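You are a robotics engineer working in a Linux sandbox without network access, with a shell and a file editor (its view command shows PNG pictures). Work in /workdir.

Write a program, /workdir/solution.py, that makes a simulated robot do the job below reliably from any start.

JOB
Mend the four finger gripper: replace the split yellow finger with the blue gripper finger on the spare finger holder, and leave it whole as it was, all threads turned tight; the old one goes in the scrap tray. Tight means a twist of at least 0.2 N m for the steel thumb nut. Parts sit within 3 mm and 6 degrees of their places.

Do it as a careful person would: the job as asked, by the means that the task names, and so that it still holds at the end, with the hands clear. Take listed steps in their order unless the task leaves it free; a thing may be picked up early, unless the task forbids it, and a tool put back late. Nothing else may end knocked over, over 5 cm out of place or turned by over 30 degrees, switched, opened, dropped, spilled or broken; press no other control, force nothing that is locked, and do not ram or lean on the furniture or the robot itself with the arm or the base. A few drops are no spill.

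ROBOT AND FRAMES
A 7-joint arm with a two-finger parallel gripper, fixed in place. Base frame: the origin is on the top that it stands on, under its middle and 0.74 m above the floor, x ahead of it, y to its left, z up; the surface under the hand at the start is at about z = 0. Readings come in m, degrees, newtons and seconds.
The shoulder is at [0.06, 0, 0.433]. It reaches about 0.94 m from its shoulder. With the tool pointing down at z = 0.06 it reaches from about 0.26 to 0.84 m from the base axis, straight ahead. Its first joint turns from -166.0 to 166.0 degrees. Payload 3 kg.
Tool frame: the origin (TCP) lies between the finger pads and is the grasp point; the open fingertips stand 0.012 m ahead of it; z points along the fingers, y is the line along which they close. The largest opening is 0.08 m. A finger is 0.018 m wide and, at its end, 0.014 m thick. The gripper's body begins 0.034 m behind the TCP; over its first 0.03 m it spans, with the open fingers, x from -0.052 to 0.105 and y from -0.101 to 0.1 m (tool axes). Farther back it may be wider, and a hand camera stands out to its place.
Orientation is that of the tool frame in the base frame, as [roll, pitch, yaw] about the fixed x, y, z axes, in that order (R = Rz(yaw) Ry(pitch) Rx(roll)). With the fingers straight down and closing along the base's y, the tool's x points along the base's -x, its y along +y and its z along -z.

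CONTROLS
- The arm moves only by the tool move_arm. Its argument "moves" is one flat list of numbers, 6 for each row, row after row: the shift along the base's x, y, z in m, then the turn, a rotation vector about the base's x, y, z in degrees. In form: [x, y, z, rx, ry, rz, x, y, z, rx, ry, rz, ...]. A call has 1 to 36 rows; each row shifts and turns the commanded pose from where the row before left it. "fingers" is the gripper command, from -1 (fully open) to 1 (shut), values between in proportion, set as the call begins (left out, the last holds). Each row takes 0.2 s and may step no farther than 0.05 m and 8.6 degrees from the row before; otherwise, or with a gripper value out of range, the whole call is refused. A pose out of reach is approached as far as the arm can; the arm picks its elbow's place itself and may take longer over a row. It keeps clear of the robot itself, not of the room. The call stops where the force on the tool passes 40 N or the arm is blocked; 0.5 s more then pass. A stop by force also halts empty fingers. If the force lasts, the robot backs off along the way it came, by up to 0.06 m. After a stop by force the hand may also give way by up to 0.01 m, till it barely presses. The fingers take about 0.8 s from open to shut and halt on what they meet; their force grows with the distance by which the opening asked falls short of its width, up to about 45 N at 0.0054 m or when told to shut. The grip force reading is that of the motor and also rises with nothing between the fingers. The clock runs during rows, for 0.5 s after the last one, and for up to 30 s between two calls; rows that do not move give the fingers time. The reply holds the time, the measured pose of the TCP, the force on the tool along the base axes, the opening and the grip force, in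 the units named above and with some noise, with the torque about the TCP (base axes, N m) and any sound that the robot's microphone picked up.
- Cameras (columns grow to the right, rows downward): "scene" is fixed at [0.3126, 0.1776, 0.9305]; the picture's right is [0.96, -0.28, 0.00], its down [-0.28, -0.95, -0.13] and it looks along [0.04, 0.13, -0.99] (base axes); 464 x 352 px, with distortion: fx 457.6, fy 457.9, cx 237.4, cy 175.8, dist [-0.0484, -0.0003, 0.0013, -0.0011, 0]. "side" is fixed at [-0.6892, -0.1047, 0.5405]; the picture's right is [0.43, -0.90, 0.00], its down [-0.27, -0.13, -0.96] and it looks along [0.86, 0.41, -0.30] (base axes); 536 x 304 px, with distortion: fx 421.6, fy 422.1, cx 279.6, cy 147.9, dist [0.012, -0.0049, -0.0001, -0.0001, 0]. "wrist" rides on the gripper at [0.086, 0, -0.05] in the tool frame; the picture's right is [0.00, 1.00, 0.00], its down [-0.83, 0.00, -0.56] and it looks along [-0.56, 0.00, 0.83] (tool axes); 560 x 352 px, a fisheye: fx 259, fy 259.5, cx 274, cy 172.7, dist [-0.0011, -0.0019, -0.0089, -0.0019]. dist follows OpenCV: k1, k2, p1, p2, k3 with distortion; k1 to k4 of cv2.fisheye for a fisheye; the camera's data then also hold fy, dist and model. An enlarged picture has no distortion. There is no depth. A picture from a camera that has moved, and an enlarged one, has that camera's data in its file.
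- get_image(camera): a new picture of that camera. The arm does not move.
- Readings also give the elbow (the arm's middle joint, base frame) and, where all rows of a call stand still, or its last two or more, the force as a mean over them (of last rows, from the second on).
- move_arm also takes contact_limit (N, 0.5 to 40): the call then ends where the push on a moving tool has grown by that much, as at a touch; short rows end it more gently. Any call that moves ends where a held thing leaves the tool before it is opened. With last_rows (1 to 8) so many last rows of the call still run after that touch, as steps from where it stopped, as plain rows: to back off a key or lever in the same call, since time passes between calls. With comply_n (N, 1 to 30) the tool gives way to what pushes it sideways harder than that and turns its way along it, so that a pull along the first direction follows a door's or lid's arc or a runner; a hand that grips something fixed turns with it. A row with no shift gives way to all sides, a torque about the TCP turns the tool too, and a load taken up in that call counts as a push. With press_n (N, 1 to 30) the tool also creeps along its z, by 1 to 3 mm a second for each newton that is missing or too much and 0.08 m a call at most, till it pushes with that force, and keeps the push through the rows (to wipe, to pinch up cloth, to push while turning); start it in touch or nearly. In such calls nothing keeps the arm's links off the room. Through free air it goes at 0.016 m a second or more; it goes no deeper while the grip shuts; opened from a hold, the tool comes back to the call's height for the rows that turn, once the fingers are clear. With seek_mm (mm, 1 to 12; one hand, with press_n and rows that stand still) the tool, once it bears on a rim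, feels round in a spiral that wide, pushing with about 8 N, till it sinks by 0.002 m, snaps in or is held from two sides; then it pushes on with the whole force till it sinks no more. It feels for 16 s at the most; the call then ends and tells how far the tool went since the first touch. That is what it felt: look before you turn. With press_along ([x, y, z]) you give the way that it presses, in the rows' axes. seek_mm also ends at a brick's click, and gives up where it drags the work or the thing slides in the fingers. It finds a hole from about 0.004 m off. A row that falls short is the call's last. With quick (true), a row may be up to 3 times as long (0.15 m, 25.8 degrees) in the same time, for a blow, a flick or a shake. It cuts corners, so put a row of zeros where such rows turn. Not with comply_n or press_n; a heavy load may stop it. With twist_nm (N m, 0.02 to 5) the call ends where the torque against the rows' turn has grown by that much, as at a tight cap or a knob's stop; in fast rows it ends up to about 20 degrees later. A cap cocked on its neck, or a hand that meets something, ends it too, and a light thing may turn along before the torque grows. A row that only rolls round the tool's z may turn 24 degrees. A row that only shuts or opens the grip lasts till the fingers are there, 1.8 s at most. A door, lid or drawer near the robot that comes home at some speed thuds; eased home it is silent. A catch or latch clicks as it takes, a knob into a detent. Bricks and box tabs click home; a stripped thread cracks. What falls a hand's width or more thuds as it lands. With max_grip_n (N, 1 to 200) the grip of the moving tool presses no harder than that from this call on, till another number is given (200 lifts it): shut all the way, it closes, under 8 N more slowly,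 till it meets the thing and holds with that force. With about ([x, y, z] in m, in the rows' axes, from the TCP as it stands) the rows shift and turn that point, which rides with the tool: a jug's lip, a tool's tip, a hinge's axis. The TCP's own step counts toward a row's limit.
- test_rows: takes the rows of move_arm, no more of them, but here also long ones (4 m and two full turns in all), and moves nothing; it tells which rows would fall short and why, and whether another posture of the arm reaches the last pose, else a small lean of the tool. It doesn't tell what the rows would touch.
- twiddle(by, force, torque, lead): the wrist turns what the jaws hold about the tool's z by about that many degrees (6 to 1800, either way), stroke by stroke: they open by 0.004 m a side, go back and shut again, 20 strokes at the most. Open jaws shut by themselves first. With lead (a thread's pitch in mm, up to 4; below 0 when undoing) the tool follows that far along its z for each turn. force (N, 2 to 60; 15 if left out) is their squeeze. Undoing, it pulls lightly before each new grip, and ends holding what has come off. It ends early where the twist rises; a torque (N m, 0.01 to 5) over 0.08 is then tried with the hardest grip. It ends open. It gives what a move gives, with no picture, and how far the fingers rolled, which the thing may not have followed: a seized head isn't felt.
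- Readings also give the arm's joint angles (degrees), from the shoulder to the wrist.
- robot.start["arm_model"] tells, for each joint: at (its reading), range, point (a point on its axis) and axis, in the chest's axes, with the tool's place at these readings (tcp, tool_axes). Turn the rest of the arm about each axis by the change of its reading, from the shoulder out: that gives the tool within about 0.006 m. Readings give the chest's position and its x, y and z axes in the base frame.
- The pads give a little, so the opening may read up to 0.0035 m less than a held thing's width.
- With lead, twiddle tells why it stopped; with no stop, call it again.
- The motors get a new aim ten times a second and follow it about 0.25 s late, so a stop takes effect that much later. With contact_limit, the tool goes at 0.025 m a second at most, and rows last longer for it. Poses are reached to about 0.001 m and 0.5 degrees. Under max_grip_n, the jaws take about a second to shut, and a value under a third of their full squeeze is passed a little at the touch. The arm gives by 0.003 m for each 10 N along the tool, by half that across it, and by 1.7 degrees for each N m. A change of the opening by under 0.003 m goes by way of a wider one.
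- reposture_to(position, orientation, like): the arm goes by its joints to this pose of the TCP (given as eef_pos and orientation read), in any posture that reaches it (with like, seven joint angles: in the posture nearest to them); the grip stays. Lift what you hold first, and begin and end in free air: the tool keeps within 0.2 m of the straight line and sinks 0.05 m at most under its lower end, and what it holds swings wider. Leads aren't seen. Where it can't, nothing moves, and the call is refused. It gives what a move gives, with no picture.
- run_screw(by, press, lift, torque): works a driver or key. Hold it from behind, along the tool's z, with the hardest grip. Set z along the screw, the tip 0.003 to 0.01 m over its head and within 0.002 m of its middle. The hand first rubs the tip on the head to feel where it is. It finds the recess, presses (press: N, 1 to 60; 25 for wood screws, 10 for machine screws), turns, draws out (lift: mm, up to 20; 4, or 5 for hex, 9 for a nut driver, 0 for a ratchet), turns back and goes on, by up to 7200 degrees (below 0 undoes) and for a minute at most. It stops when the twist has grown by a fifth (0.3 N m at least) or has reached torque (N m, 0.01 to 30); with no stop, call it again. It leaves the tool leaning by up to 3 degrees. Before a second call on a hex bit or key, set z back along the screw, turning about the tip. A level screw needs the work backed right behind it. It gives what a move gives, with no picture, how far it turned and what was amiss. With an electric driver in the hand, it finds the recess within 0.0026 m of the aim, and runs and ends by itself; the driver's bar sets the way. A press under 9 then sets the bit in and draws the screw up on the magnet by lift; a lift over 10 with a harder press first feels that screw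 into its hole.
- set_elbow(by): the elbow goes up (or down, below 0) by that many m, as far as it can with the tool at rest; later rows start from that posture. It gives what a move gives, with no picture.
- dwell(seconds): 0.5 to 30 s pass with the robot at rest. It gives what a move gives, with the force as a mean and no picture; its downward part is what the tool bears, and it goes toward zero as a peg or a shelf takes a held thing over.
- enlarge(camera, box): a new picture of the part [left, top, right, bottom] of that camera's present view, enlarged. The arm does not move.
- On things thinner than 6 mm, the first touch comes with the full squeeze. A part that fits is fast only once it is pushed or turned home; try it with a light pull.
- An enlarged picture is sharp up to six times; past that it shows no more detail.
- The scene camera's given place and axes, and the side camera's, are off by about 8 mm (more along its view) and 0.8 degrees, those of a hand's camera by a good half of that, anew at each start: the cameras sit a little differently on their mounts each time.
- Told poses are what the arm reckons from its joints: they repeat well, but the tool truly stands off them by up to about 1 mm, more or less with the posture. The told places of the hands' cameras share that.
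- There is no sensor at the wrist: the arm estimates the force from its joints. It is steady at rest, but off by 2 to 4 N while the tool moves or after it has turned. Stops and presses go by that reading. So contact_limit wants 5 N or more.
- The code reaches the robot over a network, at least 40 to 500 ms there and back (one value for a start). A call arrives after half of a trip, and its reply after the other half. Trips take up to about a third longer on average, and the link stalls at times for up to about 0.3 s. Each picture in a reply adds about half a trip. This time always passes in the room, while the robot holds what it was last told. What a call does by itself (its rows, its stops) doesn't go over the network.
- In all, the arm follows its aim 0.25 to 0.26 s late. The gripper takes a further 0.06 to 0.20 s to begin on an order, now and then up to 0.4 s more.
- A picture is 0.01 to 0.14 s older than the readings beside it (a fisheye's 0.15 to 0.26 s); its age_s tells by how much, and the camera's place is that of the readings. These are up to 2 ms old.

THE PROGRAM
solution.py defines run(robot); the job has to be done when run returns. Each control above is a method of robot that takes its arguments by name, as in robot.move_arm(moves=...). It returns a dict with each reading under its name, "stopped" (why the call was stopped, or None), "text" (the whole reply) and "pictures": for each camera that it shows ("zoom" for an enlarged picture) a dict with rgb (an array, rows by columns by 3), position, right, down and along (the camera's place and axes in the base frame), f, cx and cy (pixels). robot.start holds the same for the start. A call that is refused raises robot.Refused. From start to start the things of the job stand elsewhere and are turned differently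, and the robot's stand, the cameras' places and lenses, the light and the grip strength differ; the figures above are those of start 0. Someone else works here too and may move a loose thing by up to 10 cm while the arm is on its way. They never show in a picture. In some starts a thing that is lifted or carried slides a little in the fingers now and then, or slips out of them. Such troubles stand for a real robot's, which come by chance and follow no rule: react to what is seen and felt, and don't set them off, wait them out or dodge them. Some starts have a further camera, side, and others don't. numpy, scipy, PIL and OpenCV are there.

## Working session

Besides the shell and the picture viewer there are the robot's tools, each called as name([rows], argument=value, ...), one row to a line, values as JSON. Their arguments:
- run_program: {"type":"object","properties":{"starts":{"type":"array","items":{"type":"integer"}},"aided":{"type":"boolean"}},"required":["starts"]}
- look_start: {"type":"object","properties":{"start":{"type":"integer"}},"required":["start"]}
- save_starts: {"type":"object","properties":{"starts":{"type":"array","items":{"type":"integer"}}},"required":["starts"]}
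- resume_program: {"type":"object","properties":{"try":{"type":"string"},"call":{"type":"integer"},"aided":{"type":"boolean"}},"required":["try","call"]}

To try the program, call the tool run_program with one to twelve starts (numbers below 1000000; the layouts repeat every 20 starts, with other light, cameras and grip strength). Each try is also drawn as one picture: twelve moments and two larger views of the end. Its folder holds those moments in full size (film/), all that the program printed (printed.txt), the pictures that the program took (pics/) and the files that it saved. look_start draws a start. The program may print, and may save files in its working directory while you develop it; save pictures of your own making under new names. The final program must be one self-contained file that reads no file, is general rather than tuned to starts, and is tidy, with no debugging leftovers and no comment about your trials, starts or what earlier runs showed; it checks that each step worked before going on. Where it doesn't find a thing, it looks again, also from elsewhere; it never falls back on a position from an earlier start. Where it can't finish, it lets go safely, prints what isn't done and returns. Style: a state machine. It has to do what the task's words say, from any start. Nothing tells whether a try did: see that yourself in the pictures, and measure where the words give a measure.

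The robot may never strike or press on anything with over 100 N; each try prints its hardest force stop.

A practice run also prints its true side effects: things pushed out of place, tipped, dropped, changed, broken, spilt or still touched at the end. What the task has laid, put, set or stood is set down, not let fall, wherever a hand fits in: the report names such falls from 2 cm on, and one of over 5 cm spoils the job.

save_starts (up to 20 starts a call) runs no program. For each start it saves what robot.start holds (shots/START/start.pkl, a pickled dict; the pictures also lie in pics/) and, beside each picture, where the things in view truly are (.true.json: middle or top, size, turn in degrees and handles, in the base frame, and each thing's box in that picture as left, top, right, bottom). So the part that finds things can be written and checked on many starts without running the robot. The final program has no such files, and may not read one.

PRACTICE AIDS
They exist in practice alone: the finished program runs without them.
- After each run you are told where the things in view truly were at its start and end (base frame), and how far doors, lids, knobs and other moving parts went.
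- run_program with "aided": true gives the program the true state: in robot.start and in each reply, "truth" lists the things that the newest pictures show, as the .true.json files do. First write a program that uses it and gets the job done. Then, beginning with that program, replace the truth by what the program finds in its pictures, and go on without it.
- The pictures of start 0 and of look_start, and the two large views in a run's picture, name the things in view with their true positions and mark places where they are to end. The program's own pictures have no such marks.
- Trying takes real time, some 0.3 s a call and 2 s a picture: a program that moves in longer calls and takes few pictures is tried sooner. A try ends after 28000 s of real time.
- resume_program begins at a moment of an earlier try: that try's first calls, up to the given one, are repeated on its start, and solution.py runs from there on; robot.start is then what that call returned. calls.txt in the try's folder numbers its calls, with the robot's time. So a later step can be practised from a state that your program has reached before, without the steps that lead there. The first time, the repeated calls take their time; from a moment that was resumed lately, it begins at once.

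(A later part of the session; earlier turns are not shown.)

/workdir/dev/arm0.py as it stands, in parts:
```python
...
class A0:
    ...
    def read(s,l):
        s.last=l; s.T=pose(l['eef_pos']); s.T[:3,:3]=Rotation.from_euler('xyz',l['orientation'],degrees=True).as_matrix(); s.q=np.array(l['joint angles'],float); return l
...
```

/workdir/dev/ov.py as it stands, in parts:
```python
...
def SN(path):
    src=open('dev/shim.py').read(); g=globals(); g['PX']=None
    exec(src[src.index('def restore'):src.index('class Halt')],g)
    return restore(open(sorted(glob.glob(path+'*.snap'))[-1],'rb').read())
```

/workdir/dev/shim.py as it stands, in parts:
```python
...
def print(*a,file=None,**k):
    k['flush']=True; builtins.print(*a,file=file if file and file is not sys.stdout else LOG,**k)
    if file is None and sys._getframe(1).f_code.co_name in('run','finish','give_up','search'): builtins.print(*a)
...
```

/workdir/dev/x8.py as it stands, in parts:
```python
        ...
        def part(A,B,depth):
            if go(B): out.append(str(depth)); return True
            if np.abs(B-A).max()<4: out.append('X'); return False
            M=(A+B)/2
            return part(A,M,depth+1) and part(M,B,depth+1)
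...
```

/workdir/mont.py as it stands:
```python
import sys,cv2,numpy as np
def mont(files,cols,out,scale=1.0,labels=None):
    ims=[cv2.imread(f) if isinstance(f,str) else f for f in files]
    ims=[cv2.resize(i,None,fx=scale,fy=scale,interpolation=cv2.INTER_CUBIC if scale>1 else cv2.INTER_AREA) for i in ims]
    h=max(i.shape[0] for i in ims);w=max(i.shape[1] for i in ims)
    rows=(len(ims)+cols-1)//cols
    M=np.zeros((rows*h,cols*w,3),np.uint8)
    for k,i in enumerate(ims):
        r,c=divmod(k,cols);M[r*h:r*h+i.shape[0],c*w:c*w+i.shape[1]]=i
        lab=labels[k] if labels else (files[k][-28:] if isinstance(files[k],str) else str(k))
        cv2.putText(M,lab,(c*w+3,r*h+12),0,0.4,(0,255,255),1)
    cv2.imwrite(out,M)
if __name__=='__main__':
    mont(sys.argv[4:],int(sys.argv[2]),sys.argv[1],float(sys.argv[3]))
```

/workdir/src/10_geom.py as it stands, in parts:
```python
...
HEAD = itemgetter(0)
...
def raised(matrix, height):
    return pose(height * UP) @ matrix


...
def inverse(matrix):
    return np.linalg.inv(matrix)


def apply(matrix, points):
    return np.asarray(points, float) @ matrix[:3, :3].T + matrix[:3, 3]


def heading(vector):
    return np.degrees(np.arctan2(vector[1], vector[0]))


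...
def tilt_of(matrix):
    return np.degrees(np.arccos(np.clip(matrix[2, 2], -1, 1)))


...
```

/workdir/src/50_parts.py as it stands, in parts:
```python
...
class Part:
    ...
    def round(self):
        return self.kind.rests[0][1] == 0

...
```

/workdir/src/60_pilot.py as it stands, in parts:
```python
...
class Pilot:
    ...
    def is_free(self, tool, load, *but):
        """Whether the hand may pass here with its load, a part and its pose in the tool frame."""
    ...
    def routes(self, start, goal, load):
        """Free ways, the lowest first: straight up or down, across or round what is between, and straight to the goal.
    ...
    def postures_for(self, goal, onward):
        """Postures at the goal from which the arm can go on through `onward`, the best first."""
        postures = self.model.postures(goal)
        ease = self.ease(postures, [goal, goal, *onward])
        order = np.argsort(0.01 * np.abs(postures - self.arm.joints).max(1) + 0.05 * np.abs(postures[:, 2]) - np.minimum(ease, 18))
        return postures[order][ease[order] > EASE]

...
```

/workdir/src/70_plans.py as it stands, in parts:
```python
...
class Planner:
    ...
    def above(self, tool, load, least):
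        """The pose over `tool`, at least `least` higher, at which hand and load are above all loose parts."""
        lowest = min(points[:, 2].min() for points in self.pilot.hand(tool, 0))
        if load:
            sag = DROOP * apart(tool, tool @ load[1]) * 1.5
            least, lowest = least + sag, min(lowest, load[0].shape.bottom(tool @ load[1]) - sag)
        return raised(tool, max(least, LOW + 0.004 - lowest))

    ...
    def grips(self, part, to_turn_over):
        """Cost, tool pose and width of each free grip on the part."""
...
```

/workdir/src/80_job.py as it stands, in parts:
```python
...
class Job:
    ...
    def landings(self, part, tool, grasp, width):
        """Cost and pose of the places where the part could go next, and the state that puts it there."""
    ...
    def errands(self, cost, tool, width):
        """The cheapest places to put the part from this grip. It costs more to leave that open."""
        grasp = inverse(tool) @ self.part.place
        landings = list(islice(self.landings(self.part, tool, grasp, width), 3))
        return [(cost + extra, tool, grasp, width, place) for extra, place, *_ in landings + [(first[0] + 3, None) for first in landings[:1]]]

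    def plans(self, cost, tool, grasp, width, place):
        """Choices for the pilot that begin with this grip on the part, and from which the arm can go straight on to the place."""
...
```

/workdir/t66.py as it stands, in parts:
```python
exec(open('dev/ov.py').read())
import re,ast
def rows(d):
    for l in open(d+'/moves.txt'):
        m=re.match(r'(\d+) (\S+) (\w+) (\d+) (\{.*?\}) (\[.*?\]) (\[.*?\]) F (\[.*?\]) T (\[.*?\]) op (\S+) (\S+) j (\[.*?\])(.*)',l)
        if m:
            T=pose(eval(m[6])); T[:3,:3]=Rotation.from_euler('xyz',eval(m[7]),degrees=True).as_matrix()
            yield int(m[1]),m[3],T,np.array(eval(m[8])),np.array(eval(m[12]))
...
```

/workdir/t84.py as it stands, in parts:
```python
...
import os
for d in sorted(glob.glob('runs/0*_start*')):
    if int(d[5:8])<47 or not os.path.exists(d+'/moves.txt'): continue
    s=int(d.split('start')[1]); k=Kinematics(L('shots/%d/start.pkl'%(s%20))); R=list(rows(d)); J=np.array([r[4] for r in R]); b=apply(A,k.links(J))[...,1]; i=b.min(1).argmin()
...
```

```bash
cd /workdir; cp -r src src_1400; cat dev/ov.py; cat dev/sub.py; cat t79.py | head -n 40; grep -n "def leaflet" -A22 src/45_finding.py; grep -n "def find_gripper" -A40 src/45_finding.py
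```

```text
import pickle,glob,sys,time,json
from mont import mont
for f in sorted(glob.glob('src/*.py')): exec(open(f).read())
np.set_printoptions(precision=4,suppress=True,linewidth=200)
L=lambda f:pickle.load(open(f,'rb'))
def truth(s):
    th={}
    for f in sorted(glob.glob(f'shots/{s%20}/pics/*.true.json')):
        for t in json.load(open(f))['things']:
            th[(t['name'],tuple(t.get('centre',t.get('top'))))]=t
    return th
def true_base(s): return yawed(45,[np.array(k[1]) for k in truth(s) if k[0]=='retainer plate'][0]*[1,1,0])
def draw(v,things,screens=(),k=2,wire=(),crop=None):
    im=cv2.resize(np.ascontiguousarray(v.rgb[...,::-1]),None,fx=k,fy=k,interpolation=cv2.INTER_CUBIC)
    if things:
        P,T=visible_edges(v,things,screens)
        for p in v.project(P): cv2.circle(im,tuple(int(x) for x in np.round(((p+0.5)*k-0.5)*8)),8,(255,0,255),-1,cv2.LINE_AA,3)
    for sh,pl in wire:
        for c in sh.corners:
            h=cv2.convexHull(np.round((v.project(apply(pl,c))+0.5)*k).astype(np.int32)); cv2.polylines(im,[h],True,(0,255,255),1,cv2.LINE_AA)
    if crop:
        c=((v.project(P).min(0)+v.project(P).max(0))/2*k).astype(int); x,y=np.clip(c-crop//2,0,np.maximum(np.array(im.shape[1::-1])-crop,0)); im=im[y:y+crop,x:x+crop]
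    return im
def classes(m):
    im=np.zeros(m['table'].shape+(3,),np.uint8)
    for n,c in dict(table=(60,140,60),blue=(255,100,0),red=(0,0,255),yellow=(0,220,255),plain=(140,140,140)).items(): im[m[n]]=c
    return im
def LV(f):
    v=object.__new__(View); v.__dict__.update(L(f)); v.screens=jaws(v.tool,v.opening); return v
def SN(path):
    src=open('dev/shim.py').read(); g=globals(); g['PX']=None
    exec(src[src.index('def restore'):src.index('class Halt')],g)
    return restore(open(sorted(glob.glob(path+'*.snap'))[-1],'rb').read())
def sub(f,*pairs):
    s=open(f).read()
    for a,b in pairs:
        assert s.count(a)==1,(f,a,s.count(a)); s=s.replace(a,b)
    open(f,'w').write(s)
def cut(f,a,b):
    s=open(f).read(); i=s.index(a); return s[i:s.index(b,i)]
exec(open('dry.py').read().split("if __name__")[0]); V=True
import re
C=[('runs/048_start339',436)]
for s in (404,407,412,415,417,418):
    d='runs/049_start%d'%s; L_=open(d+'/log.txt').read().split('\n'); seen={}
    for a,b in zip(L_,L_[1:]):
        if b.startswith('reach: the arm has no way') and (m:=re.match(r'\[(\d+) .*?\] reach (.*)',a)): seen[m[2]]=int(m[1])
    C+=[(d,n) for n in seen.values()]
for d,n in C:
    job=SN('%s/s%04d_reach'%(d,n)); B=job.eyes.base; part=job.part; turn=tilt_of(part.place)>30 and part is not job.scrap
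    t=time.time(); g=any(job.planner.grips(part,turn)); P=inverse(B)@part.place
    print(d[5:],n,part.name,part.shape.middle(P).round(3),'axis',P[:3,2].round(2),'mounted',part.mounted,'grip',g,'%.1f'%(time.time()-t),flush=True)
    if g or part.mounted: continue
    part.lost=True
    for c,tool,shift,shoved in islice(job.planner.drags(part,turn),0,13,6):
        T=inverse(B)@tool; print('    ',c,T[:3,3],'yaw %.0f lean %.0f'%(heading(T[:3,0]),np.degrees(np.arcsin(T[2,0]))),'shift',B[:3,:3].T@shift,[o.name for o in shoved],'%.0fs'%(time.time()-t),flush=True)
    print('    %.0fs'%(time.time()-t))
158:    def leaflet(self):
159-        """Pose of the leaflet's foot: the straight border of the table on that long side of the gripper where it is nearer."""
160-        bare, columns, borders = self.bare(), np.arange(self.HALF - 36, self.HALF + 37), []
161-        for side in (-1, 1):
162-            strip = bare[self.HALF::side, columns]
163-            depth = (len(strip) - np.argmax(strip[::-1], 0)) * self.CELL * strip.any(0)
164-            x = (columns - self.HALF) * self.CELL
165-            lines = np.array(list(product(np.arange(-0.3, 0.3, 0.01), np.arange(0.07, 0.6, 0.003))))
166-            slope, middle = lines[np.argmax(np.exp(-((lines[:, :1] * x + lines[:, 1:] - depth) / 0.006) ** 2).sum(1))]
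167-            borders.append((middle, yawed(np.degrees(np.arctan(side * slope)) + 90 * (side + 1), (0, side * middle, 0))))
168-        return self.base @ min(borders, key=HEAD)[1]
38:def find_gripper(view):
39-    """Score (up to 1), rough pose and split finger's slot for the best match of the whole gripper in the view."""
40-    masks = {name: cv2.GaussianBlur(mask.astype(np.float32), (0, 0), 1.0) for name, mask in colours(view, greenish_shade(view)).items()}
41-    stem = np.array([(x, y, z) for x, y in circle(0.005, count=3) for z in np.linspace(0.025, 0.09, 5)])
42-    tabs = level(np.array(list(product((-0.095, -0.085, -0.05, 0.05, 0.085, 0.095), (-0.011, 0.011)))), 0.08)
43-    around = level(np.array([*product((-0.095, 0.095), (-0.045, 0.045)), (-0.125, 0), (0.125, 0)]), 0.08)
44-    random, best = np.random.default_rng(0), (0.0, None, None)
45-    for (pixel, _), split in product(blobs(masks["yellow"] > 0.5, 8)[:12], [slot for slot in SLOTS if slot[1] > 0]):
46-        samples = [(apply(slot_pose(slot), stem), "yellow" if slot == split else "blue") for slot in SLOTS]
47-        samples += [(tabs, "plain"), (around, "table")]
48-        tries = np.c_[random.normal(view.spot(pixel, 0.125)[:2], 0.012, (1500, 2)), random.uniform(-np.pi, np.pi, 1500)]
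49-        for spread in (0.004, 0.002, 0.001, 0):
50-            cos, sin, shares = np.cos(tries[:, 2:]), np.sin(tries[:, 2:]), []
51-            for points, colour in samples:
52-                x, y, z = (points - (*split, 0)).T
53-                placed = np.stack([tries[:, :1] + cos * x - sin * y, tries[:, 1:2] + sin * x + cos * y, z + 0 * cos], -1)
54-                pixels = view.project(placed)
55-                shares.append((sample(masks[colour], pixels) * view.shows(pixels)).mean(1))
56-            score = np.mean(np.sqrt(shares), 0) ** 2
57-            x, y, yaw = tries[np.argmax(score)]
58-            tries = np.repeat(tries[np.argsort(-score)[:20]], 25, 0) + random.normal(size=(500, 3)) * spread * (1, 1, 25)
59-        if score.max() > best[0]:
60-            best = (score.max(), yawed(np.degrees(yaw), (x, y, 0)) @ pose((-split[0], -split[1], 0)), split)
61-    return best
62-
63-
64-def coloured(shape, place):
65-    """What shows the thing's own colour. Of a steel nut that is only the top: its flanks mirror the table."""
66-    if shape is NUT:
67-        place = raised(np.diag([1, 1, 0, 1]) @ place, apply(place, shape.vertices)[:, 2].max() - 0.001)
68-    return [(shape, place)]
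69-
70-
71-class Match:
72-    """Tells how well a shape's outline fits the patch of its colour in a view; `skip` masks what can't be judged."""
73-
74-    def __init__(self, view, shape, colour, skip):
75-        self.view, self.shape, self.colour, self.judged = view, shape, colour, ~skip
76-
77-    def __call__(self, place):
78-        inside = self.view.paint([(self.shape, place)])
```

```bash
cd /workdir; cat src/30_shapes.py; grep -n "force\|Force" runs/050_start434/log.txt | head; grep -n "passed\|40 N\|blocked" runs/050_start434/moves.txt | cut -c1-330
```

```text
# ---------------------------------------------------------------- shapes

def oblong(x, y, corner=0.0, middle=(0, 0)):
    """Outline of a rectangle with half sides x and y and rounded corners."""
    angles = np.radians([a + b for a in (0, 90, 180, 270) for b in ((0, 30, 60, 90) if corner else (45,))])
    signs = np.repeat([(1, 1), (-1, 1), (-1, -1), (1, -1)], len(angles) // 4, axis=0)
    return middle + signs * (x - corner, y - corner) + corner * np.c_[np.cos(angles), np.sin(angles)]


def circle(radius, middle=(0, 0), count=24):
    angles = np.linspace(0, 2 * np.pi, count, endpoint=False)
    return middle + radius * np.c_[np.cos(angles), np.sin(angles)]


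def level(outline, *heights):
    """The outline laid at each height: an edge, or the corners of a prism."""
    return np.vstack([np.c_[outline, np.full(len(outline), z)] for z in heights])


def box(xs, ys, zs):
    return np.array([(x, y, z) for x in xs for y in ys for z in zs])


class Shape:
    """Convex solids, with the sharp edges and round flanks by which a camera can tell their pose."""

    def __init__(self, solids, edges=(), flanks=(), spacing=0.002):
        hulls = [ConvexHull(corners) for corners in solids]
        self.corners = [hull.points[hull.vertices] for hull in hulls]
        self.planes = [np.unique(hull.equations.round(6), axis=0) for hull in hulls]
        self.vertices = np.vstack(self.corners)
        self.triangles = np.vstack([hull.points[hull.simplices] for hull in hulls])
        self.extent = self.vertices.min(0), self.vertices.max(0)
        self.size = np.linalg.norm(np.subtract(*self.extent))
        points, tangents = [np.zeros((0, 3))], [np.zeros((0, 3))]
        for loop in edges:
            for a, b in zip(loop, np.roll(loop, -1, 0)):
                count = int(max(1, round(np.linalg.norm(b - a) / spacing)))
                points.append(a + (b - a) * (np.arange(count)[:, None] + 0.5) / count)
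                tangents.append(np.tile(unit(b - a), (count, 1)))
        self.edges, self.tangents = np.vstack(points), np.vstack(tangents)
        self.flanks = np.vstack([np.zeros((0, 6)), *flanks])

    def bottom(self, place):
        return apply(place, self.vertices)[:, 2].min()

    def middle(self, place):
        return apply(place, np.mean(self.extent, 0))

    @lru_cache(maxsize=None)
    def cloud(self, spacing):
        """Points spread over the surface."""
        points = []
        for a, b, c in self.triangles:
            count = int(max(np.linalg.norm([b - a, c - a, c - b], axis=1)) / spacing) + 1
            i, j = np.array([(i, j) for i in range(count + 1) for j in range(count + 1 - i)]).T / count
            points.append(a + i[:, None] * (b - a) + j[:, None] * (c - a))
        points = np.vstack(points)
        spread = points[np.unique(np.round(points / spacing), axis=0, return_index=True)[1]]
        return np.vstack([spread, self.vertices])

    def gap(self, points, within=0.03):
        """Least distance from the points to the shape, up to `within`; below 0 inside."""
        near = points[((points > self.extent[0] - within) & (points < self.extent[1] + within)).all(1)]
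        if not len(near):
            return within
        return min((near @ planes[:, :3].T + planes[:, 3]).max(1).min(initial=within) for planes in self.planes)

    def hides(self, points, eye, slack):
        """Which points lie behind the shape, grown by `slack`, as seen from the eye."""
        hidden = np.zeros(len(points), bool)
        for planes in self.planes:
            height = points @ planes[:, :3].T + planes[:, 3] - slack
            rise = (eye - points) @ planes[:, :3].T + 1e-12
            crossing = -height / rise
            hidden |= np.where(rise < 0, crossing, 0).max(1, initial=0) < np.where(rise > 0, crossing, 1).min(1, initial=1)
        return hidden


def flank(outline, *heights):
    """Outermost points of an upright round wall, each with its outward normal."""
    normals = circle(1.0, count=60)
    points = level(outline[np.argmax(normals @ outline.T, 1)], *heights)
    return np.hstack([points, level(normals, *np.zeros(len(heights)))])


def cross_outline(length, corner):
    block, bar = oblong(0.040, 0.045, 0.006), oblong(length, 0.017, corner)
    quarter = np.vstack([bar[:4], [(0.040, 0.017)], block[:4]])
    half = np.vstack([quarter, quarter[::-1] * (-1, 1)])
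    return np.vstack([half, -half]), block, bar


# The gripper to be mended, in its own frame: x along the studs' line, z up from the table.
SLOTS = [(x, y) for x in (-0.020, 0.020) for y in (-0.025, 0.025)]
STUDS = [(-0.068, 0.0), (0.068, 0.0)]
POCKET_Z, BODY_Z, PLATE_Z, SPACER_Z, NUT_Z, STUD_Z = 0.066, 0.072, 0.076, 0.085, 0.0975, 0.103


def make_plate():
    outline, block, bar = cross_outline(0.102, 0.006)
    holes = [oblong(0.0115, 0.0096, middle=(x, 1.008 * y)) for x, y in SLOTS]
    holes += [circle(0.0045, stud, 12) for stud in STUDS]
    return Shape([level(part, -0.004, 0.004) for part in (block, bar)],
                 [level(loop, z) for loop in [outline, *holes] for z in (-0.004, 0.004)], spacing=0.003)


def make_body():
    outline, block, bar = cross_outline(0.080, 0.008)
    solids = [level(block, 0.05, BODY_Z), level(bar, 0.05, BODY_Z), level(circle(0.04, count=12), 0, 0.05),
              box((-0.047, 0.047), (-0.047, 0.047), (0, 0.012)), *PORT.corners]
    pockets = [oblong(0.0135, 0.0135, middle=slot) for slot in SLOTS]
    return Shape(solids, [level(loop, BODY_Z) for loop in [outline, *pockets]])


def make_finger():
    """Standing on its flange, the bellows towards +x."""
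    def section(z, count):
        front, side = (np.interp(z, (0.012, 0.055, 0.092), sizes) for sizes in ((0.0087, 0.0083, 0.0048), (0.0105, 0.0101, 0.0075)))
        angles = np.linspace(-np.pi / 2, np.pi / 2, count)
        belly = np.c_[(front + 0.002) * np.cos(angles) - 0.002, side * np.sin(angles)]
        return np.vstack([(-0.008, 0.0004 - side), belly, (-0.008, side - 0.0004)])

    corner = np.array([(0.013, 0.008), (0.0118, 0.0118), (0.008, 0.013)])
    flange = np.vstack([apply(yawed(turn), level(corner, 0))[:, :2] for turn in (0, 90, 180, 270)])
    stem = [level(section(z, 7), z) for z in (0.006, 0.055, 0.094)] + [level(oblong(0.004, 0.004, middle=(-0.004, 0)), 0.098)]
    beads = [flank(section(z, 41), z - 0.001, z + 0.001) for z in np.linspace(0.0118, 0.0923, 8)]
    return Shape([level(flange, 0, 0.006), np.vstack(stem)], [level(flange, 0), level(flange, 0.006)], beads)


PORT = Shape([box((-0.018, -0.002), (0.03, 0.058), (0.015, 0.04))])
PLATE, BODY, FINGER = make_plate(), make_body(), make_finger()
STUD = Shape([level(circle(0.004, count=12), BODY_Z, STUD_Z)], [level(circle(0.003, count=12), STUD_Z)],
             [flank(circle(0.004, count=60), *np.linspace(0.083, 0.1, 6))])
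NUT = Shape([level(circle(0.013, count=12), -0.0025, 0.0075), level(circle(0.008, count=12), -0.0075, 0)],
            [level(circle(radius), z) for radius, z in ((0.0125, 0.0075), (0.0051, 0.0075), (0.0129, -0.002), (0.0081, -0.0075))],
            [flank(circle(0.01295, count=60), -0.001, 0.002, 0.005)])
SPACER = Shape([level(circle(0.0101, count=12), -0.005, 0.005)],
               [level(circle(radius), side * z) for radius, z in ((0.0101, 0.0042), (0.00455, 0.005)) for side in (-1, 1)],
               [flank(circle(0.0101, count=60), -0.002, 0.002)])
TRAY_FLOOR = 0.004
TRAY = Shape([level(oblong(0.075, 0.055, 0.008), 0, TRAY_FLOOR),
              *(box((side * 0.071, side * 0.075), (-0.052, 0.052), (0, 0.03)) for side in (-1, 1)),
              *(box((-0.072, 0.072), (side * 0.051, side * 0.055), (0, 0.03)) for side in (-1, 1))],
             [level(oblong(0.075, 0.055, 0.008), 0.03)], spacing=0.006)
LEAFLET = Shape([np.vstack([box((-0.6, 0.6), (0, -0.4), (0,)), box((-0.6, 0.6), (-0.175, -0.4), (0.27,))]),
                 box((-2, 2), (-0.2, -2), (0, 2))])     # with the wall behind it
STAND = Shape([box((-0.2, 0.148), (-0.222, 0.222), (0, 0.102))])

# The robot's own hand, in the tool frame; a jaw is given for the opening 0.
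PALM = Shape([box((-0.019, 0.019), (-0.102, 0.102), (-0.034, -0.06)), box((-0.03, 0.03), (-0.102, 0.102), (-0.06, -0.105)),
              box((-0.053, -0.02), (-0.016, 0.016), (-0.044, -0.082)), box((0.074, 0.106), (-0.0135, 0.0135), (-0.042, -0.075)),
              np.vstack([box((0.02, 0.03), (-0.012, 0.012), (-0.085, -0.105)), box((0.075, 0.09), (-0.012, 0.012), (-0.06, -0.08))]),
              level(circle(0.052, count=12), -0.1, -0.2)])
JAW = Shape([box((-0.009, 0.009), (0, 0.014), (-0.012, 0.012)),
             np.vstack([box((-0.009, 0.009), (0.004, 0.015), (-0.008,)), box((-0.0105, 0.0105), (0.01, 0.029), (-0.034,))])])


def jaws(tool, opening):
    return [(JAW, tool @ yawed(turn) @ pose((0, opening / 2, 0))) for turn in (0, 180)]
580:search: stopped in row 2: the force on the tool passed its limit at 40 N (the readings are from after the stop); the commanded pose is now the measured one
584:search: stopped in row 2: the force on the tool passed its limit at 40 N (the readings are from after the stop); the commanded pose is now the measured one
410:474 1002.0 move_arm 28 {} [0.4191, 0.2335, 0.0542] [179.2, -19.8, 150.5] F [3.9, 1.5, 0.4] T [0.01, 0.23, 0.14] op 0.04 0.1 j [24.1, 35.7, 6.8, 135.5, 37.0, 22.6, 23.6] stopped in row 2: the force on the tool passed its limit at 40 N (the  
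414:478 1006.6 move_arm 27 {} [0.4198, 0.2317, 0.0596] [178.8, -19.5, 150.8] F [2.2, -0.2, -1.3] T [-0.06, 0.23, 0.02] op 0.04 0.0 j [23.9, 34.7, 6.8, 136.2, 36.9, 22.7, 23.4] stopped in row 2: the force on the tool passed its limit at 40 N (the  
```

```bash
cd /workdir; sed -n 566,590p runs/050_start434/log.txt | cut -c1-170; awk '$1>=462 && $1<=484' runs/050_start434/moves.txt | cut -c1-260
```

```text
   fit best_of [460, 463] q 0.19 [-0.2  1.1  0.1] [-1.3  8.  -3.8]
   fit best_of [460, 463] q 0.21 [ 1.   0.7 -1.4] [-1.2  4.8 -4.8]
   fit best_of [460, 463] q 0.20 [-0.  -0.1 -0.2] [-1.1  0.4 -0.2]
   fit best_of [460, 463] q 0.19 [-0.2  1.1  0.1] [-1.3  8.  -3.8]
   fit best_of [460, 463] q 0.21 [ 1.   0.7 -1.4] [-1.2  4.8 -4.8]
   fit best_of [460, 463] q 0.20 [-0.  -0.1 -0.2] [-1.1  0.4 -0.2]
   recognise far thumb nut [460, 463] [409.4 279.   93. ] 1.03 [418.3 230.2  13. ] yaw 48.1 tilt 89.8
   None found
[463 t970 cpu158] reach far thumb nut 
[463 t970 cpu158] drag far thumb nut 
drag: the far thumb nut is not under the jaws
[469 t995 cpu160] recover far thumb nut 
   touch 473 at [418.4 235.3  51.3] for 210.0 recover
[473 t1001 cpu160] search  
search: stopped in row 2: the force on the tool passed its limit at 40 N (the readings are from after the stop); the commanded pose is now the measured one
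[474 t1002 cpu160] recover far thumb nut 
   touch 477 at [419.4 233.1  55.6] for 210.0 recover
[477 t1006 cpu160] search  
search: stopped in row 2: the force on the tool passed its limit at 40 N (the readings are from after the stop); the commanded pose is now the measured one
[478 t1007 cpu160] recover far thumb nut 
[481 t1016 cpu160] search  
   fit best_of [487, 490] q 0.15 [-0.2 -4.  -0.1] [ 0.5 -0.1 -2.8]
   fit best_of [487, 490] q 0.07 [-1.7 -1.3 -0.1] [-0.1  0.   5.3]
   fit best_of [487, 490] q 0.08 [ 3.6 -0.1  0.2] [-0.  -0.1  5.9]
   fit best_of [487, 490] q 0.23 [ 2.3 -2.3  0.4] [ -0.1   0.1 -13.8]
462 969.9 dwell 0 {'seconds': 0.5} [0.3896, 0.2647, 0.1978] [180.0, 0.0, -135.4] F [-2.1, -1.6, -0.9] T [0.15, -0.07, 0.0] op 0.0396 0.0 j [36.3, 7.5, 2.3, 152.0, -0.9, 20.5, -5.2]  
464 982.4 move_arm 20 {} [0.4521, 0.2951, 0.1335] [179.7, -19.9, 150.2] F [0.2, -1.6, -1.7] T [0.14, 0.35, -0.03] op 0.0396 0.0 j [32.2, 27.7, 1.6, 129.7, 30.5, 35.5, 36.5]  
465 983.6 move_arm 1 {'fingers': 1.0} [0.452, 0.2951, 0.1335] [179.7, -19.9, 150.2] F [0.3, -1.3, -1.8] T [0.12, 0.32, -0.02] op 0.0 32.5 j [32.2, 27.7, 1.6, 129.7, 30.5, 35.5, 36.5]  
466 984.9 move_arm 4 {} [0.4524, 0.2962, 0.08] [-179.6, -20.1, 150.0] F [-0.6, 0.4, -1.1] T [-0.03, 0.1, -0.01] op 0.0 32.5 j [31.3, 36.1, 3.0, 126.1, 32.1, 31.4, 34.3]  
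467 987.5 move_arm 10 {'contact_limit': 6.0} [0.4521, 0.2959, 0.0496] [-179.6, -20.1, 150.0] F [1.3, -0.9, 0.2] T [0.08, 0.07, 0.03] op 0.0 32.4 j [30.6, 40.9, 3.9, 123.9, 33.1, 28.8, 32.8]  
468 991.1 move_arm 15 {'contact_limit': 10} [0.4173, 0.2356, 0.0503] [-179.7, -20.1, 150.0] F [-0.5, -1.1, -1.8] T [0.16, 0.25, -0.13] op 0.0 32.9 j [25.3, 36.5, 6.0, 134.9, 36.4, 23.4, 25.0]  
469 994.7 move_arm 15 {'contact_limit': 6.0} [0.4172, 0.2359, 0.0352] [-179.7, -20.1, 150.0] F [-1.4, 0.4, 0.4] T [-0.04, -0.27, 0.04] op 0.0 32.9 j [24.8, 39.1, 6.5, 133.5, 36.9, 22.1, 24.2]  
470 995.9 move_arm 1 {'fingers': 0.009999999999999898} [0.4171, 0.2358, 0.0351] [-179.7, -20.1, 150.0] F [-0.9, -0.1, 0.1] T [0.02, -0.21, 0.08] op 0.04 0.1 j [24.8, 39.2, 6.5, 133.5, 36.9, 22.1, 24.2]  
471 997.6 move_arm 36 {'contact_limit': 12} [0.418, 0.2356, 0.0497] [-179.8, -20.1, 150.1] F [0.4, -1.0, 0.4] T [0.05, -0.02, -0.14] op 0.04 0.0 j [25.1, 36.6, 6.1, 134.7, 36.3, 23.4, 24.9] stopped in row 6: the force on the tool changed by as much as was aske
472 999.4 move_arm 36 {'contact_limit': 12} [0.4183, 0.2354, 0.051] [179.7, -19.8, 150.4] F [-1.0, -1.1, -1.1] T [0.09, -0.05, -0.12] op 0.04 0.1 j [24.8, 36.4, 6.4, 135.1, 36.6, 22.8, 24.3] stopped in row 6: the force on the tool changed by as much as was ask
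473 1001.0 move_arm 36 {'contact_limit': 12} [0.4184, 0.2353, 0.0513] [179.5, -19.6, 150.2] F [5.0, 1.0, -2.1] T [0.15, 0.12, 0.25] op 0.0396 0.1 j [24.6, 36.3, 6.6, 135.3, 37.0, 22.3, 24.2] stopped in row 5: the force on the tool changed by as much as was ask
474 1002.0 move_arm 28 {} [0.4191, 0.2335, 0.0542] [179.2, -19.8, 150.5] F [3.9, 1.5, 0.4] T [0.01, 0.23, 0.14] op 0.04 0.1 j [24.1, 35.7, 6.8, 135.5, 37.0, 22.6, 23.6] stopped in row 2: the force on the tool passed its limit at 40 N (the  
475 1002.8 move_arm 1 {'fingers': 0.0} [0.4191, 0.2335, 0.0542] [179.2, -19.8, 150.4] F [3.4, 2.0, -0.3] T [0.01, 0.17, 0.19] op 0.0398 0.0 j [24.2, 35.8, 6.7, 135.5, 37.0, 22.7, 23.8]  
476 1003.8 move_arm 36 {'contact_limit': 12} [0.4192, 0.2332, 0.0552] [179.2, -19.7, 150.6] F [-0.1, -1.3, -2.1] T [0.0, -0.3, 0.02] op 0.04 0.0 j [24.1, 35.6, 6.8, 135.7, 36.9, 22.7, 23.7] stopped in row 2: the force on the tool changed by as much as was aske
477 1005.5 move_arm 36 {'contact_limit': 12} [0.4194, 0.2331, 0.0556] [179.1, -19.8, 150.5] F [2.6, -1.2, -1.6] T [0.04, 0.14, 0.06] op 0.04 0.1 j [24.1, 35.5, 6.8, 135.7, 36.9, 22.7, 23.7] stopped in row 6: the force on the tool changed by as much as was aske
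478 1006.6 move_arm 27 {} [0.4198, 0.2317, 0.0596] [178.8, -19.5, 150.8] F [2.2, -0.2, -1.3] T [-0.06, 0.23, 0.02] op 0.04 0.0 j [23.9, 34.7, 6.8, 136.2, 36.9, 22.7, 23.4] stopped in row 2: the force on the tool passed its limit at 40 N (the  
479 1007.3 move_arm 1 {'fingers': 0.0} [0.4198, 0.2316, 0.0596] [178.9, -19.6, 150.7] F [1.2, -0.6, -1.2] T [-0.01, 0.25, -0.03] op 0.04 0.1 j [23.9, 34.8, 6.8, 136.2, 36.9, 22.7, 23.4]  
480 1015.1 move_arm 36 {'contact_limit': 12} [0.4198, 0.2315, 0.2022] [178.8, -19.6, 150.7] F [-0.3, -0.2, 0.7] T [-0.09, -0.17, -0.1] op 0.04 0.0 j [26.6, 10.4, 2.2, 143.6, 27.3, 38.9, 35.0]  
481 1016.1 move_arm 2 {'contact_limit': 12} [0.4196, 0.2313, 0.2098] [178.9, -19.6, 150.7] F [0.5, 0.8, 0.6] T [0.13, -0.07, 0.01] op 0.04 0.0 j [26.6, 9.2, 2.1, 143.7, 26.7, 40.0, 35.6]  
482 1021.1 move_arm 22 {} [0.3987, 0.2231, 0.3624] [179.9, -24.8, -147.6] F [1.9, 0.6, 3.1] T [0.2, -0.08, -0.03] op 0.04 0.1 j [27.4, -4.6, 5.7, 131.9, 0.8, 77.4, 0.3]  
483 1022.2 dwell 0 {'seconds': 0.5} [0.3987, 0.2231, 0.3622] [-180.0, -24.8, -147.6] F [2.0, 0.9, 3.2] T [0.17, -0.09, -0.02] op 0.04 0.1 j [27.4, -4.6, 5.7, 131.9, 0.8, 77.4, 0.3]  
```

```bash
cd /workdir; cat > t85.py <<'E'
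exec(open('dry.py').read().split("if __name__")[0]); V=True
job=SN('runs/050_start436/s0339_reach'); B=job.eyes.base; part=job.part
print(job.arm.joints, (inverse(B)@job.arm.tool)[:3,3])
G=list(islice(job.planner.grips(part,False),40)); print(len(G))
for c,tool,w in G[:6]:
    T=inverse(B)@tool; E=job.errands(c,tool,w); print(c,T[:3,3],heading(T[:3,0]),np.degrees(np.arcsin(T[2,0])),len(E))
    for e in E[:4]:
        P=job.plans(*e); print('   ',e[0],len(P),[len(job.pilot.postures_for(p[1],p[2])) for p in P], job.pilot.is_free(job.planner.above(tool,None,0.05),None), len(list(job.pilot.routes(job.arm.tool,job.planner.above(tool,None,0.05),None))))
job=SN('runs/050_start423/s0272_carry'); part=job.pilot.held; B=job.eyes.base
print(job.arm.joints,(inverse(B)@job.arm.tool)[:3,3], tilt_of(job.arm.tool@job.pilot.grasp), part.lost)
print(len(list(islice(job.landings(part,job.arm.tool,job.pilot.grasp,job.width),60))))
E
time python3 t85.py
```

```text
[119.1  36.6 -47.1 136.3  59.2  30.3  77.8] [-0.0013  0.0973  0.1379]
2
9.080060240432195 [-0.0035  0.0684  0.0164] -90.0 52.00000000000008 0
13.017560240432195 [-0.0035  0.0684  0.0164] -97.50000000000001 52.000000000000064 0
[   8.9   30.8   38.2  125.   -48.4   23.  -151.3] [0.2386 0.0958 0.2091] 94.92947724551553 False
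0
real	0m10.575s
user	0m10.624s
sys	0m0.076s
```

```bash
cd /workdir; cat t66.py | head -n 20; cat > t86.py <<'E'
exec(open('dev/ov.py').read())
exec(open('t66.py').read().split('\nif __name__')[0].split('\nfor d in')[0].replace("exec(open('dev/ov.py').read())",''))
E
ls -d runs/04[4-9]* runs/050* | wc -l; grep -c "fell short" runs/0[45]*/log.txt | grep -v ":0"
```

```text
exec(open('dev/ov.py').read())
import re,ast
def rows(d):
    for l in open(d+'/moves.txt'):
        m=re.match(r'(\d+) (\S+) (\w+) (\d+) (\{.*?\}) (\[.*?\]) (\[.*?\]) F (\[.*?\]) T (\[.*?\]) op (\S+) (\S+) j (\[.*?\])(.*)',l)
        if m:
            T=pose(eval(m[6])); T[:3,:3]=Rotation.from_euler('xyz',eval(m[7]),degrees=True).as_matrix()
            yield int(m[1]),m[3],T,np.array(eval(m[8])),np.array(eval(m[12]))
if __name__=='__main__':
  for d,lf in (('runs/048_start339',(0.526,0.158,-130)),):
    job=SN(d+'/s0040_reach'); p=job.pilot; B=job.eyes.base
    LF=yawed(lf[2]+180,(*lf[:2],0))@pose((0,0.0965,0)); E=inverse(LF)@p.leaflet; print('estimated foot in true frame',E[:3,3],heading(E[:3,0]))
    out=[]
    for n,k,T,F,j in rows(d):
        palm=p.hand(T,0.04)[0]; q=apply(inverse(LF),palm); g=LEAFLET.gap(q); i=np.argmin(0.84*q[:,1]+0.54*q[:,2])
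        balls=apply(inverse(LF),p.model.links(j[None]))[0]; bg=np.where(balls[:,2]<0.33,0.84*balls[:,1]+0.54*balls[:,2]-LINK,1)
        out.append((n,k,round(g,4),q[i].round(3),round(bg.min(),3),int(bg.argmin()),F))
    for o in sorted(out,key=lambda o:o[2])[:8]: print(o)
    for o in sorted(out,key=lambda o:o[4])[:5]: print(o)
51
runs/048_start334/log.txt:1
runs/049_start400/log.txt:1
runs/049_start402/log.txt:4
runs/049_start405/log.txt:2
runs/049_start410/log.txt:2
runs/050_start433/log.txt:25
runs/050_start434/log.txt:2
```

```bash
cd /workdir; cat > t86.py <<'E'
exec(open('t66.py').read().split("if __name__")[0])
R=[]
for d in sorted(glob.glob('runs/04[4-9]*')+glob.glob('runs/050*')):
    try: rs=list(rows(d))
    except Exception: continue
    for (n0,k0,T0,F0,j0),(n,k,T,F,j) in zip(rs,rs[1:]):
        if k=='dwell': R.append((np.linalg.norm(apply(T,(0,0,-0.21))-(0.06,0,0.433)),j[3],T[2,3],n<100,d[5:],n,j))
D=np.array([r[:4] for r in R])
for lo in np.arange(0.14,0.46,0.02):
    m=(D[:,0]>=lo)&(D[:,0]<lo+0.02)
    if m.any(): print('%.2f'%lo,m.sum(),(m&(D[:,3]>0)).sum(),'q4',D[m,1].min(),D[m,1].max())
for r in sorted(R,key=HEAD)[:25]: print('%.3f'%r[0],r[2:])
for d in ('runs/050_start433','runs/048_start334','runs/049_start400','runs/049_start402','runs/049_start405','runs/049_start410','runs/050_start434'):
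    L_=open(d+'/log.txt').read().split('\n'); rs={r[0]:r for r in rows(d)}; seen=0
    for a,b in zip(L_,L_[1:]):
        if 'fell short' in a and seen<3:
            n=int(re.match(r'\[(\d+)',b)[1]); _,k,T,F,j=rs[n]; seen+=1; print(d[5:],a[:10],n,T[:3,3],'d %.3f'%np.linalg.norm(apply(T,(0,0,-0.21))-(0.06,0,0.433)),j)
E
python3 t86.py
```

```text
0.16 1 0 q4 166.7 166.7
0.18 7 0 q4 164.1 167.5
0.20 20 8 q4 159.9 167.8
0.22 33 1 q4 157.0 165.0
0.24 77 6 q4 153.0 167.1
0.26 43 5 q4 148.7 165.1
0.28 88 2 q4 145.6 167.7
0.30 53 3 q4 142.9 167.9
0.32 133 21 q4 136.7 168.0
0.34 208 53 q4 138.0 166.8
0.36 183 26 q4 134.5 163.3
0.38 148 20 q4 128.4 159.2
0.40 236 84 q4 140.2 156.1
0.42 246 45 q4 139.6 152.6
0.44 331 43 q4 135.7 149.1
0.178 (np.float64(0.1777), False, '049_start410', 950, array([  65.8,    5.8,  -67.5,  166.7, -155.1,  -12.3,  -11.7]))
0.182 (np.float64(0.1782), False, '049_start410', 1092, array([-20.7,   7.4,  76.8, 167.5, 146.4, -13.1,  18.3]))
0.184 (np.float64(0.1783), False, '049_start410', 947, array([  68. ,    5.4,  -55.6,  165.1, -158.9,  -12.6,  -28.7]))
0.184 (np.float64(0.1783), False, '049_start410', 578, array([  70.9,    5.6,  -58.6,  165.3, -157.2,  -12.6,  -30.7]))
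0.184 (np.float64(0.1783), False, '049_start410', 729, array([  70.8,    5.7,  -57.9,  165.1, -158.4,  -12.7,  -28.9]))
0.184 (np.float64(0.1784), False, '049_start410', 881, array([ -20. ,    6.3,   64.7,  165.7,  153.8,  -12.9, -165.9]))
0.190 (np.float64(0.1781), False, '049_start410', 1089, array([-26.9,   6.4,  54. , 164.1, 157.4, -13.3,  48.4]))
0.194 (np.float64(0.1897), False, '049_start400', 737, array([121.9,  -7.8, -99.1, 164.1, 151.8, -16.4,  56.8]))
0.202 (np.float64(0.1896), False, '049_start400', 586, array([-26.8,   8.2,  73.6, 162.5, 152.6, -17. ,  95.2]))
0.203 (np.float64(0.1908), True, '048_start320', 77, array([-32.9,  15.1,  91. , 166.3, 132. , -20.4, -87.9]))
0.204 (np.float64(0.1885), True, '050_start420', 50, array([ 138.4,   25.6,  -90.7,  163.9, -144.3,  -11.6,   36.5]))
0.204 (np.float64(0.1882), False, '050_start420', 119, array([ -41.8,  -26. ,   89.9,  163.8, -144.6,  -11.7,   37.3]))
0.206 (np.float64(0.1774), True, '049_start410', 36, array([  55. ,   -0.1,   23.9,  165.2, -146.2,    5.5,  -24.7]))
0.208 (np.float64(0.1934), False, '049_start402', 1139, array([ 108.6,    9.8,  -79.9,  162.2, -147.9,  -18.5,   42.7]))
0.208 (np.float64(0.1798), True, '049_start412', 54, array([  76.5,   13.3,  -78.9,  165.6, -130.9,  -17.4,   98.2]))
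0.209 (np.float64(0.2028), False, '049_start417', 481, array([  27.3,    5.8,   26.4,  167.8, -121.5,  -20.2, -158.2]))
0.209 (np.float64(0.1947), False, '049_start402', 509, array([ 109.1,    9.9,  -80. ,  161.8, -148.8,  -18.9,   43.4]))
0.210 (np.float64(0.1936), False, '049_start402', 1716, array([ 105.4,    9.4,  -76.1,  161.5, -150.1,  -18.7,   45. ]))
0.210 (np.float64(0.1719), True, '047_start200', 53, array([  88.1,   11.9,  -67.5,  165.3, -131.8,  -14.9,  101.5]))
0.212 (np.float64(0.1778), False, '049_start410', 864, array([ 10.8,   9.5,  54.8, 161.4, 149.3, -15.2, -70.9]))
0.212 (np.float64(0.1569), False, '048_start320', 853, array([  -9.9,    8.9,   58.4,  165.5, -154. ,   19.8,  -25.6]))
0.213 (np.float64(0.1859), True, '047_start210', 39, array([113.2,  -3.3, -19.5, 167.6, 129.2,   6. ,  34.9]))
0.214 (np.float64(0.186), True, '047_start210', 36, array([113.3,  -3.2, -19.5, 167.5, 129. ,   6. ,  35.1]))
0.215 (np.float64(0.186), True, '049_start400', 58, array([  94.2,   14.6,  -80.5,  163.8, -133.5,  -19.7,   56.4]))
0.218 (np.float64(0.1936), False, '049_start402', 1060, array([ 100.9,   10.1,  -72. ,  160. , -149.4,  -19.3,   38.3]))
050_start433 search: th 56 [0.1741 0.2096 0.2172] d 0.180 [ 21.3 -13.5  67.9 167.9 148.1  -7.1  87.3]
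050_start433 search: th 85 [0.1752 0.2106 0.2297] d 0.180 [  16.1  -19.3   44.1  167.1 -151.9  -10.2   -0.1]
050_start433 search: th 88 [0.174  0.21   0.2307] d 0.179 [  16.4  -19.7   43.9  167.3 -151.5  -10.4   -0.3]
048_start334 reach: the 295 [0.1853 0.2026 0.1326] d 0.208 [126.4  19.1 -46.9 164.4 155.2  11.7  60.8]
049_start400 search: th 739 [0.2473 0.0407 0.193 ] d 0.193 [117.3  -7.3 -95.2 163.9 154.2 -16.9  53.6]
049_start402 search: th 851 [0.2309 0.0754 0.2226] d 0.187 [-83.6  14.7 119.2 165.8 148.7 -24.7  38.7]
049_start402 search: th 913 [0.2018 0.1144 0.2139] d 0.183 [ -30.1   -9.5   59.6  165.3 -156.9  -21.2   70.2]
049_start402 search: th 1452 [0.2307 0.0754 0.221 ] d 0.187 [ -47.9  -12.9   60.2  165.4 -151.   -23.9  -42. ]
049_start405 search: th 909 [0.1827 0.149  0.1458] d 0.209 [  43.1   12.5   18.   161.9  152.2   -7.5 -120.7]
049_start405 search: th 1111 [0.1833 0.1472 0.1502] d 0.204 [  41.7   11.    18.9  162.6  153.3   -7.4 -122.3]
049_start410 search: th 1094 [0.19   0.118  0.1782] d 0.182 [-20.7   7.4  76.8 167.5 146.4 -13.1  18.3]
049_start410 search: th 1097 [0.19   0.118  0.1782] d 0.182 [-20.7   7.4  76.8 167.5 146.4 -13.1  18.3]
050_start434 search: th 518 [ 0.2475 -0.0358  0.1708] d 0.215 [  35.8   15.3  -10.   162.9  137.4  -19.4 -189.4]
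050_start434 search: th 575 [ 0.2476 -0.0364  0.1695] d 0.217 [  24.9   15.1    1.6  164.   130.8  -20.8 -182.3]
```

```bash
cd /workdir; cat > t87.py <<'E'
exec(open('t66.py').read().split("if __name__")[0])
import re
for d in sorted(glob.glob('runs/04[78]*')):
    rs={r[0]:r for r in rows(d)}; out={}
    for l in open(d+'/log.txt'):
        if m:=re.match(r'\[(\d+) .*?\] (lift|loosen|insert|set_down) ([a-z ]+)',l):
            _,k,T,F,j=rs[int(m[1])]
            dd=min(np.linalg.norm(apply(raised(T,h),(0,0,-0.21))-(0.06,0,0.433)) for h in ((0.05,) if m[2] in('lift','loosen') else (0,)))
            out[m[2][:3]+' '+m[3].strip()]=(round(dd,3),round(j[3]),round(j[4]),round(j[5]))
    print(d[5:],[(k,*map(float,v)) for k,v in sorted(out.items(),key=lambda x:x[1])[:3]])
E
python3 t87.py
```

```text
Traceback (most recent call last):
  File "/workdir/t87.py", line 5, in <module>
    for l in open(d+'/log.txt'):
             ~~~~^^^^^^^^^^^^^^
FileNotFoundError: [Errno 2] No such file or directory: 'runs/047_start200/log.txt'
```

```bash
cd /workdir; ls runs/047_start200 | head; ls -d runs/04* | tr '\n' ' '; sed -i "s#    rs={r\[0\]#    if not os.path.exists(d+'/log.txt'): continue\n    rs={r[0]#; s/^import re/import re,os/" t87.py; python3 t87.py
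```

```text
calls.txt
film
film.png
moves.txt
pics
printed.txt
s0000_survey.snap
s0027_choose.snap
s0027_search.snap
s0033_choose.snap
runs/040_start8 runs/041_start8 runs/042_start104 runs/042_start111 runs/042_start113 runs/043_start104 runs/044_start104 runs/045_start104 runs/046_start104 runs/047_start200 runs/047_start201 runs/047_start202 runs/047_start203 runs/047_start205 runs/047_start206 runs/047_start207 runs/047_start209 runs/047_start210 runs/047_start212 runs/047_start218 runs/047_start219 runs/048_start320 runs/048_start321 runs/048_start322 runs/048_start326 runs/048_start327 runs/048_start328 runs/048_start334 runs/048_start335 runs/048_start336 runs/048_start337 runs/048_start338 runs/048_start339 runs/049_start400 runs/049_start402 runs/049_start404 runs/049_start405 runs/049_start406 runs/049_start407 runs/049_start409 runs/049_start410 runs/049_start412 runs/049_start415 runs/049_start417 runs/049_start418 Traceback (most recent call last):
  File "/workdir/t87.py", line 8, in <module>
    _,k,T,F,j=rs[int(m[1])]
              ~~^^^^^^^^^^^
KeyError: 211
```

```bash
cd /workdir; sed -i "s#_,k,T,F,j=rs\[int(m\[1\])\]#_,k,T,F,j=rs[max(n for n in rs if n<=int(m[1]))]#" t87.py; python3 t87.py
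```

```text
048_start320 [('ins near spacer', 0.222, 165.0, -152.0, 26.0), ('lif spare blue finger', 0.245, 156.0, -137.0, 5.0), ('loo near thumb nut', 0.245, 158.0, -139.0, 17.0)]
048_start321 [('ins near spacer', 0.242, 158.0, -152.0, 10.0), ('loo near thumb nut', 0.242, 158.0, -141.0, 15.0), ('ins near thumb nut', 0.249, 160.0, -138.0, 10.0)]
048_start322 [('set near thumb nut', 0.268, 162.0, 117.0, 14.0), ('lif near thumb nut', 0.297, 150.0, 138.0, 35.0), ('ins near spacer', 0.335, 148.0, 121.0, 11.0)]
048_start326 [('ins near spacer', 0.287, 150.0, -148.0, 6.0), ('loo near thumb nut', 0.287, 154.0, -126.0, 21.0), ('ins near thumb nut', 0.294, 153.0, 127.0, 7.0)]
048_start327 [('ins near spacer', 0.288, 149.0, 151.0, 4.0), ('loo near thumb nut', 0.29, 150.0, 136.0, 10.0), ('ins near thumb nut', 0.298, 153.0, -125.0, 8.0)]
048_start328 [('set near thumb nut', 0.259, 155.0, 148.0, 3.0), ('lif near thumb nut', 0.314, 149.0, 125.0, 32.0), ('ins near spacer', 0.332, 144.0, 134.0, 3.0)]
048_start334 [('loo near thumb nut', 0.242, 158.0, 141.0, 16.0), ('ins near spacer', 0.242, 160.0, -147.0, 12.0), ('ins near thumb nut', 0.25, 161.0, -132.0, 12.0)]
048_start335 [('lif near thumb nut', 0.291, 150.0, 146.0, 31.0), ('ins near spacer', 0.304, 149.0, 150.0, 17.0), ('set near thumb nut', 0.322, 163.0, 68.0, 22.0)]
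048_start336 [('set near thumb nut', 0.261, 159.0, -130.0, 8.0), ('lif near thumb nut', 0.287, 147.0, -158.0, 22.0), ('set near spacer', 0.3, 153.0, -126.0, 9.0)]
048_start337 [('set near thumb nut', 0.261, 158.0, 136.0, 8.0), ('lif near thumb nut', 0.291, 148.0, 149.0, 27.0), ('set near spacer', 0.326, 152.0, -113.0, 14.0)]
048_start338 [('ins near spacer', 0.286, 150.0, -152.0, 4.0), ('loo near thumb nut', 0.286, 150.0, 138.0, 10.0), ('ins near thumb nut', 0.293, 153.0, 130.0, 6.0)]
048_start339 [('set near spacer', 0.288, 164.0, -100.0, 27.0), ('set near thumb nut', 0.305, 154.0, -119.0, 12.0), ('lif near spacer', 0.33, 145.0, -128.0, 18.0)]
```

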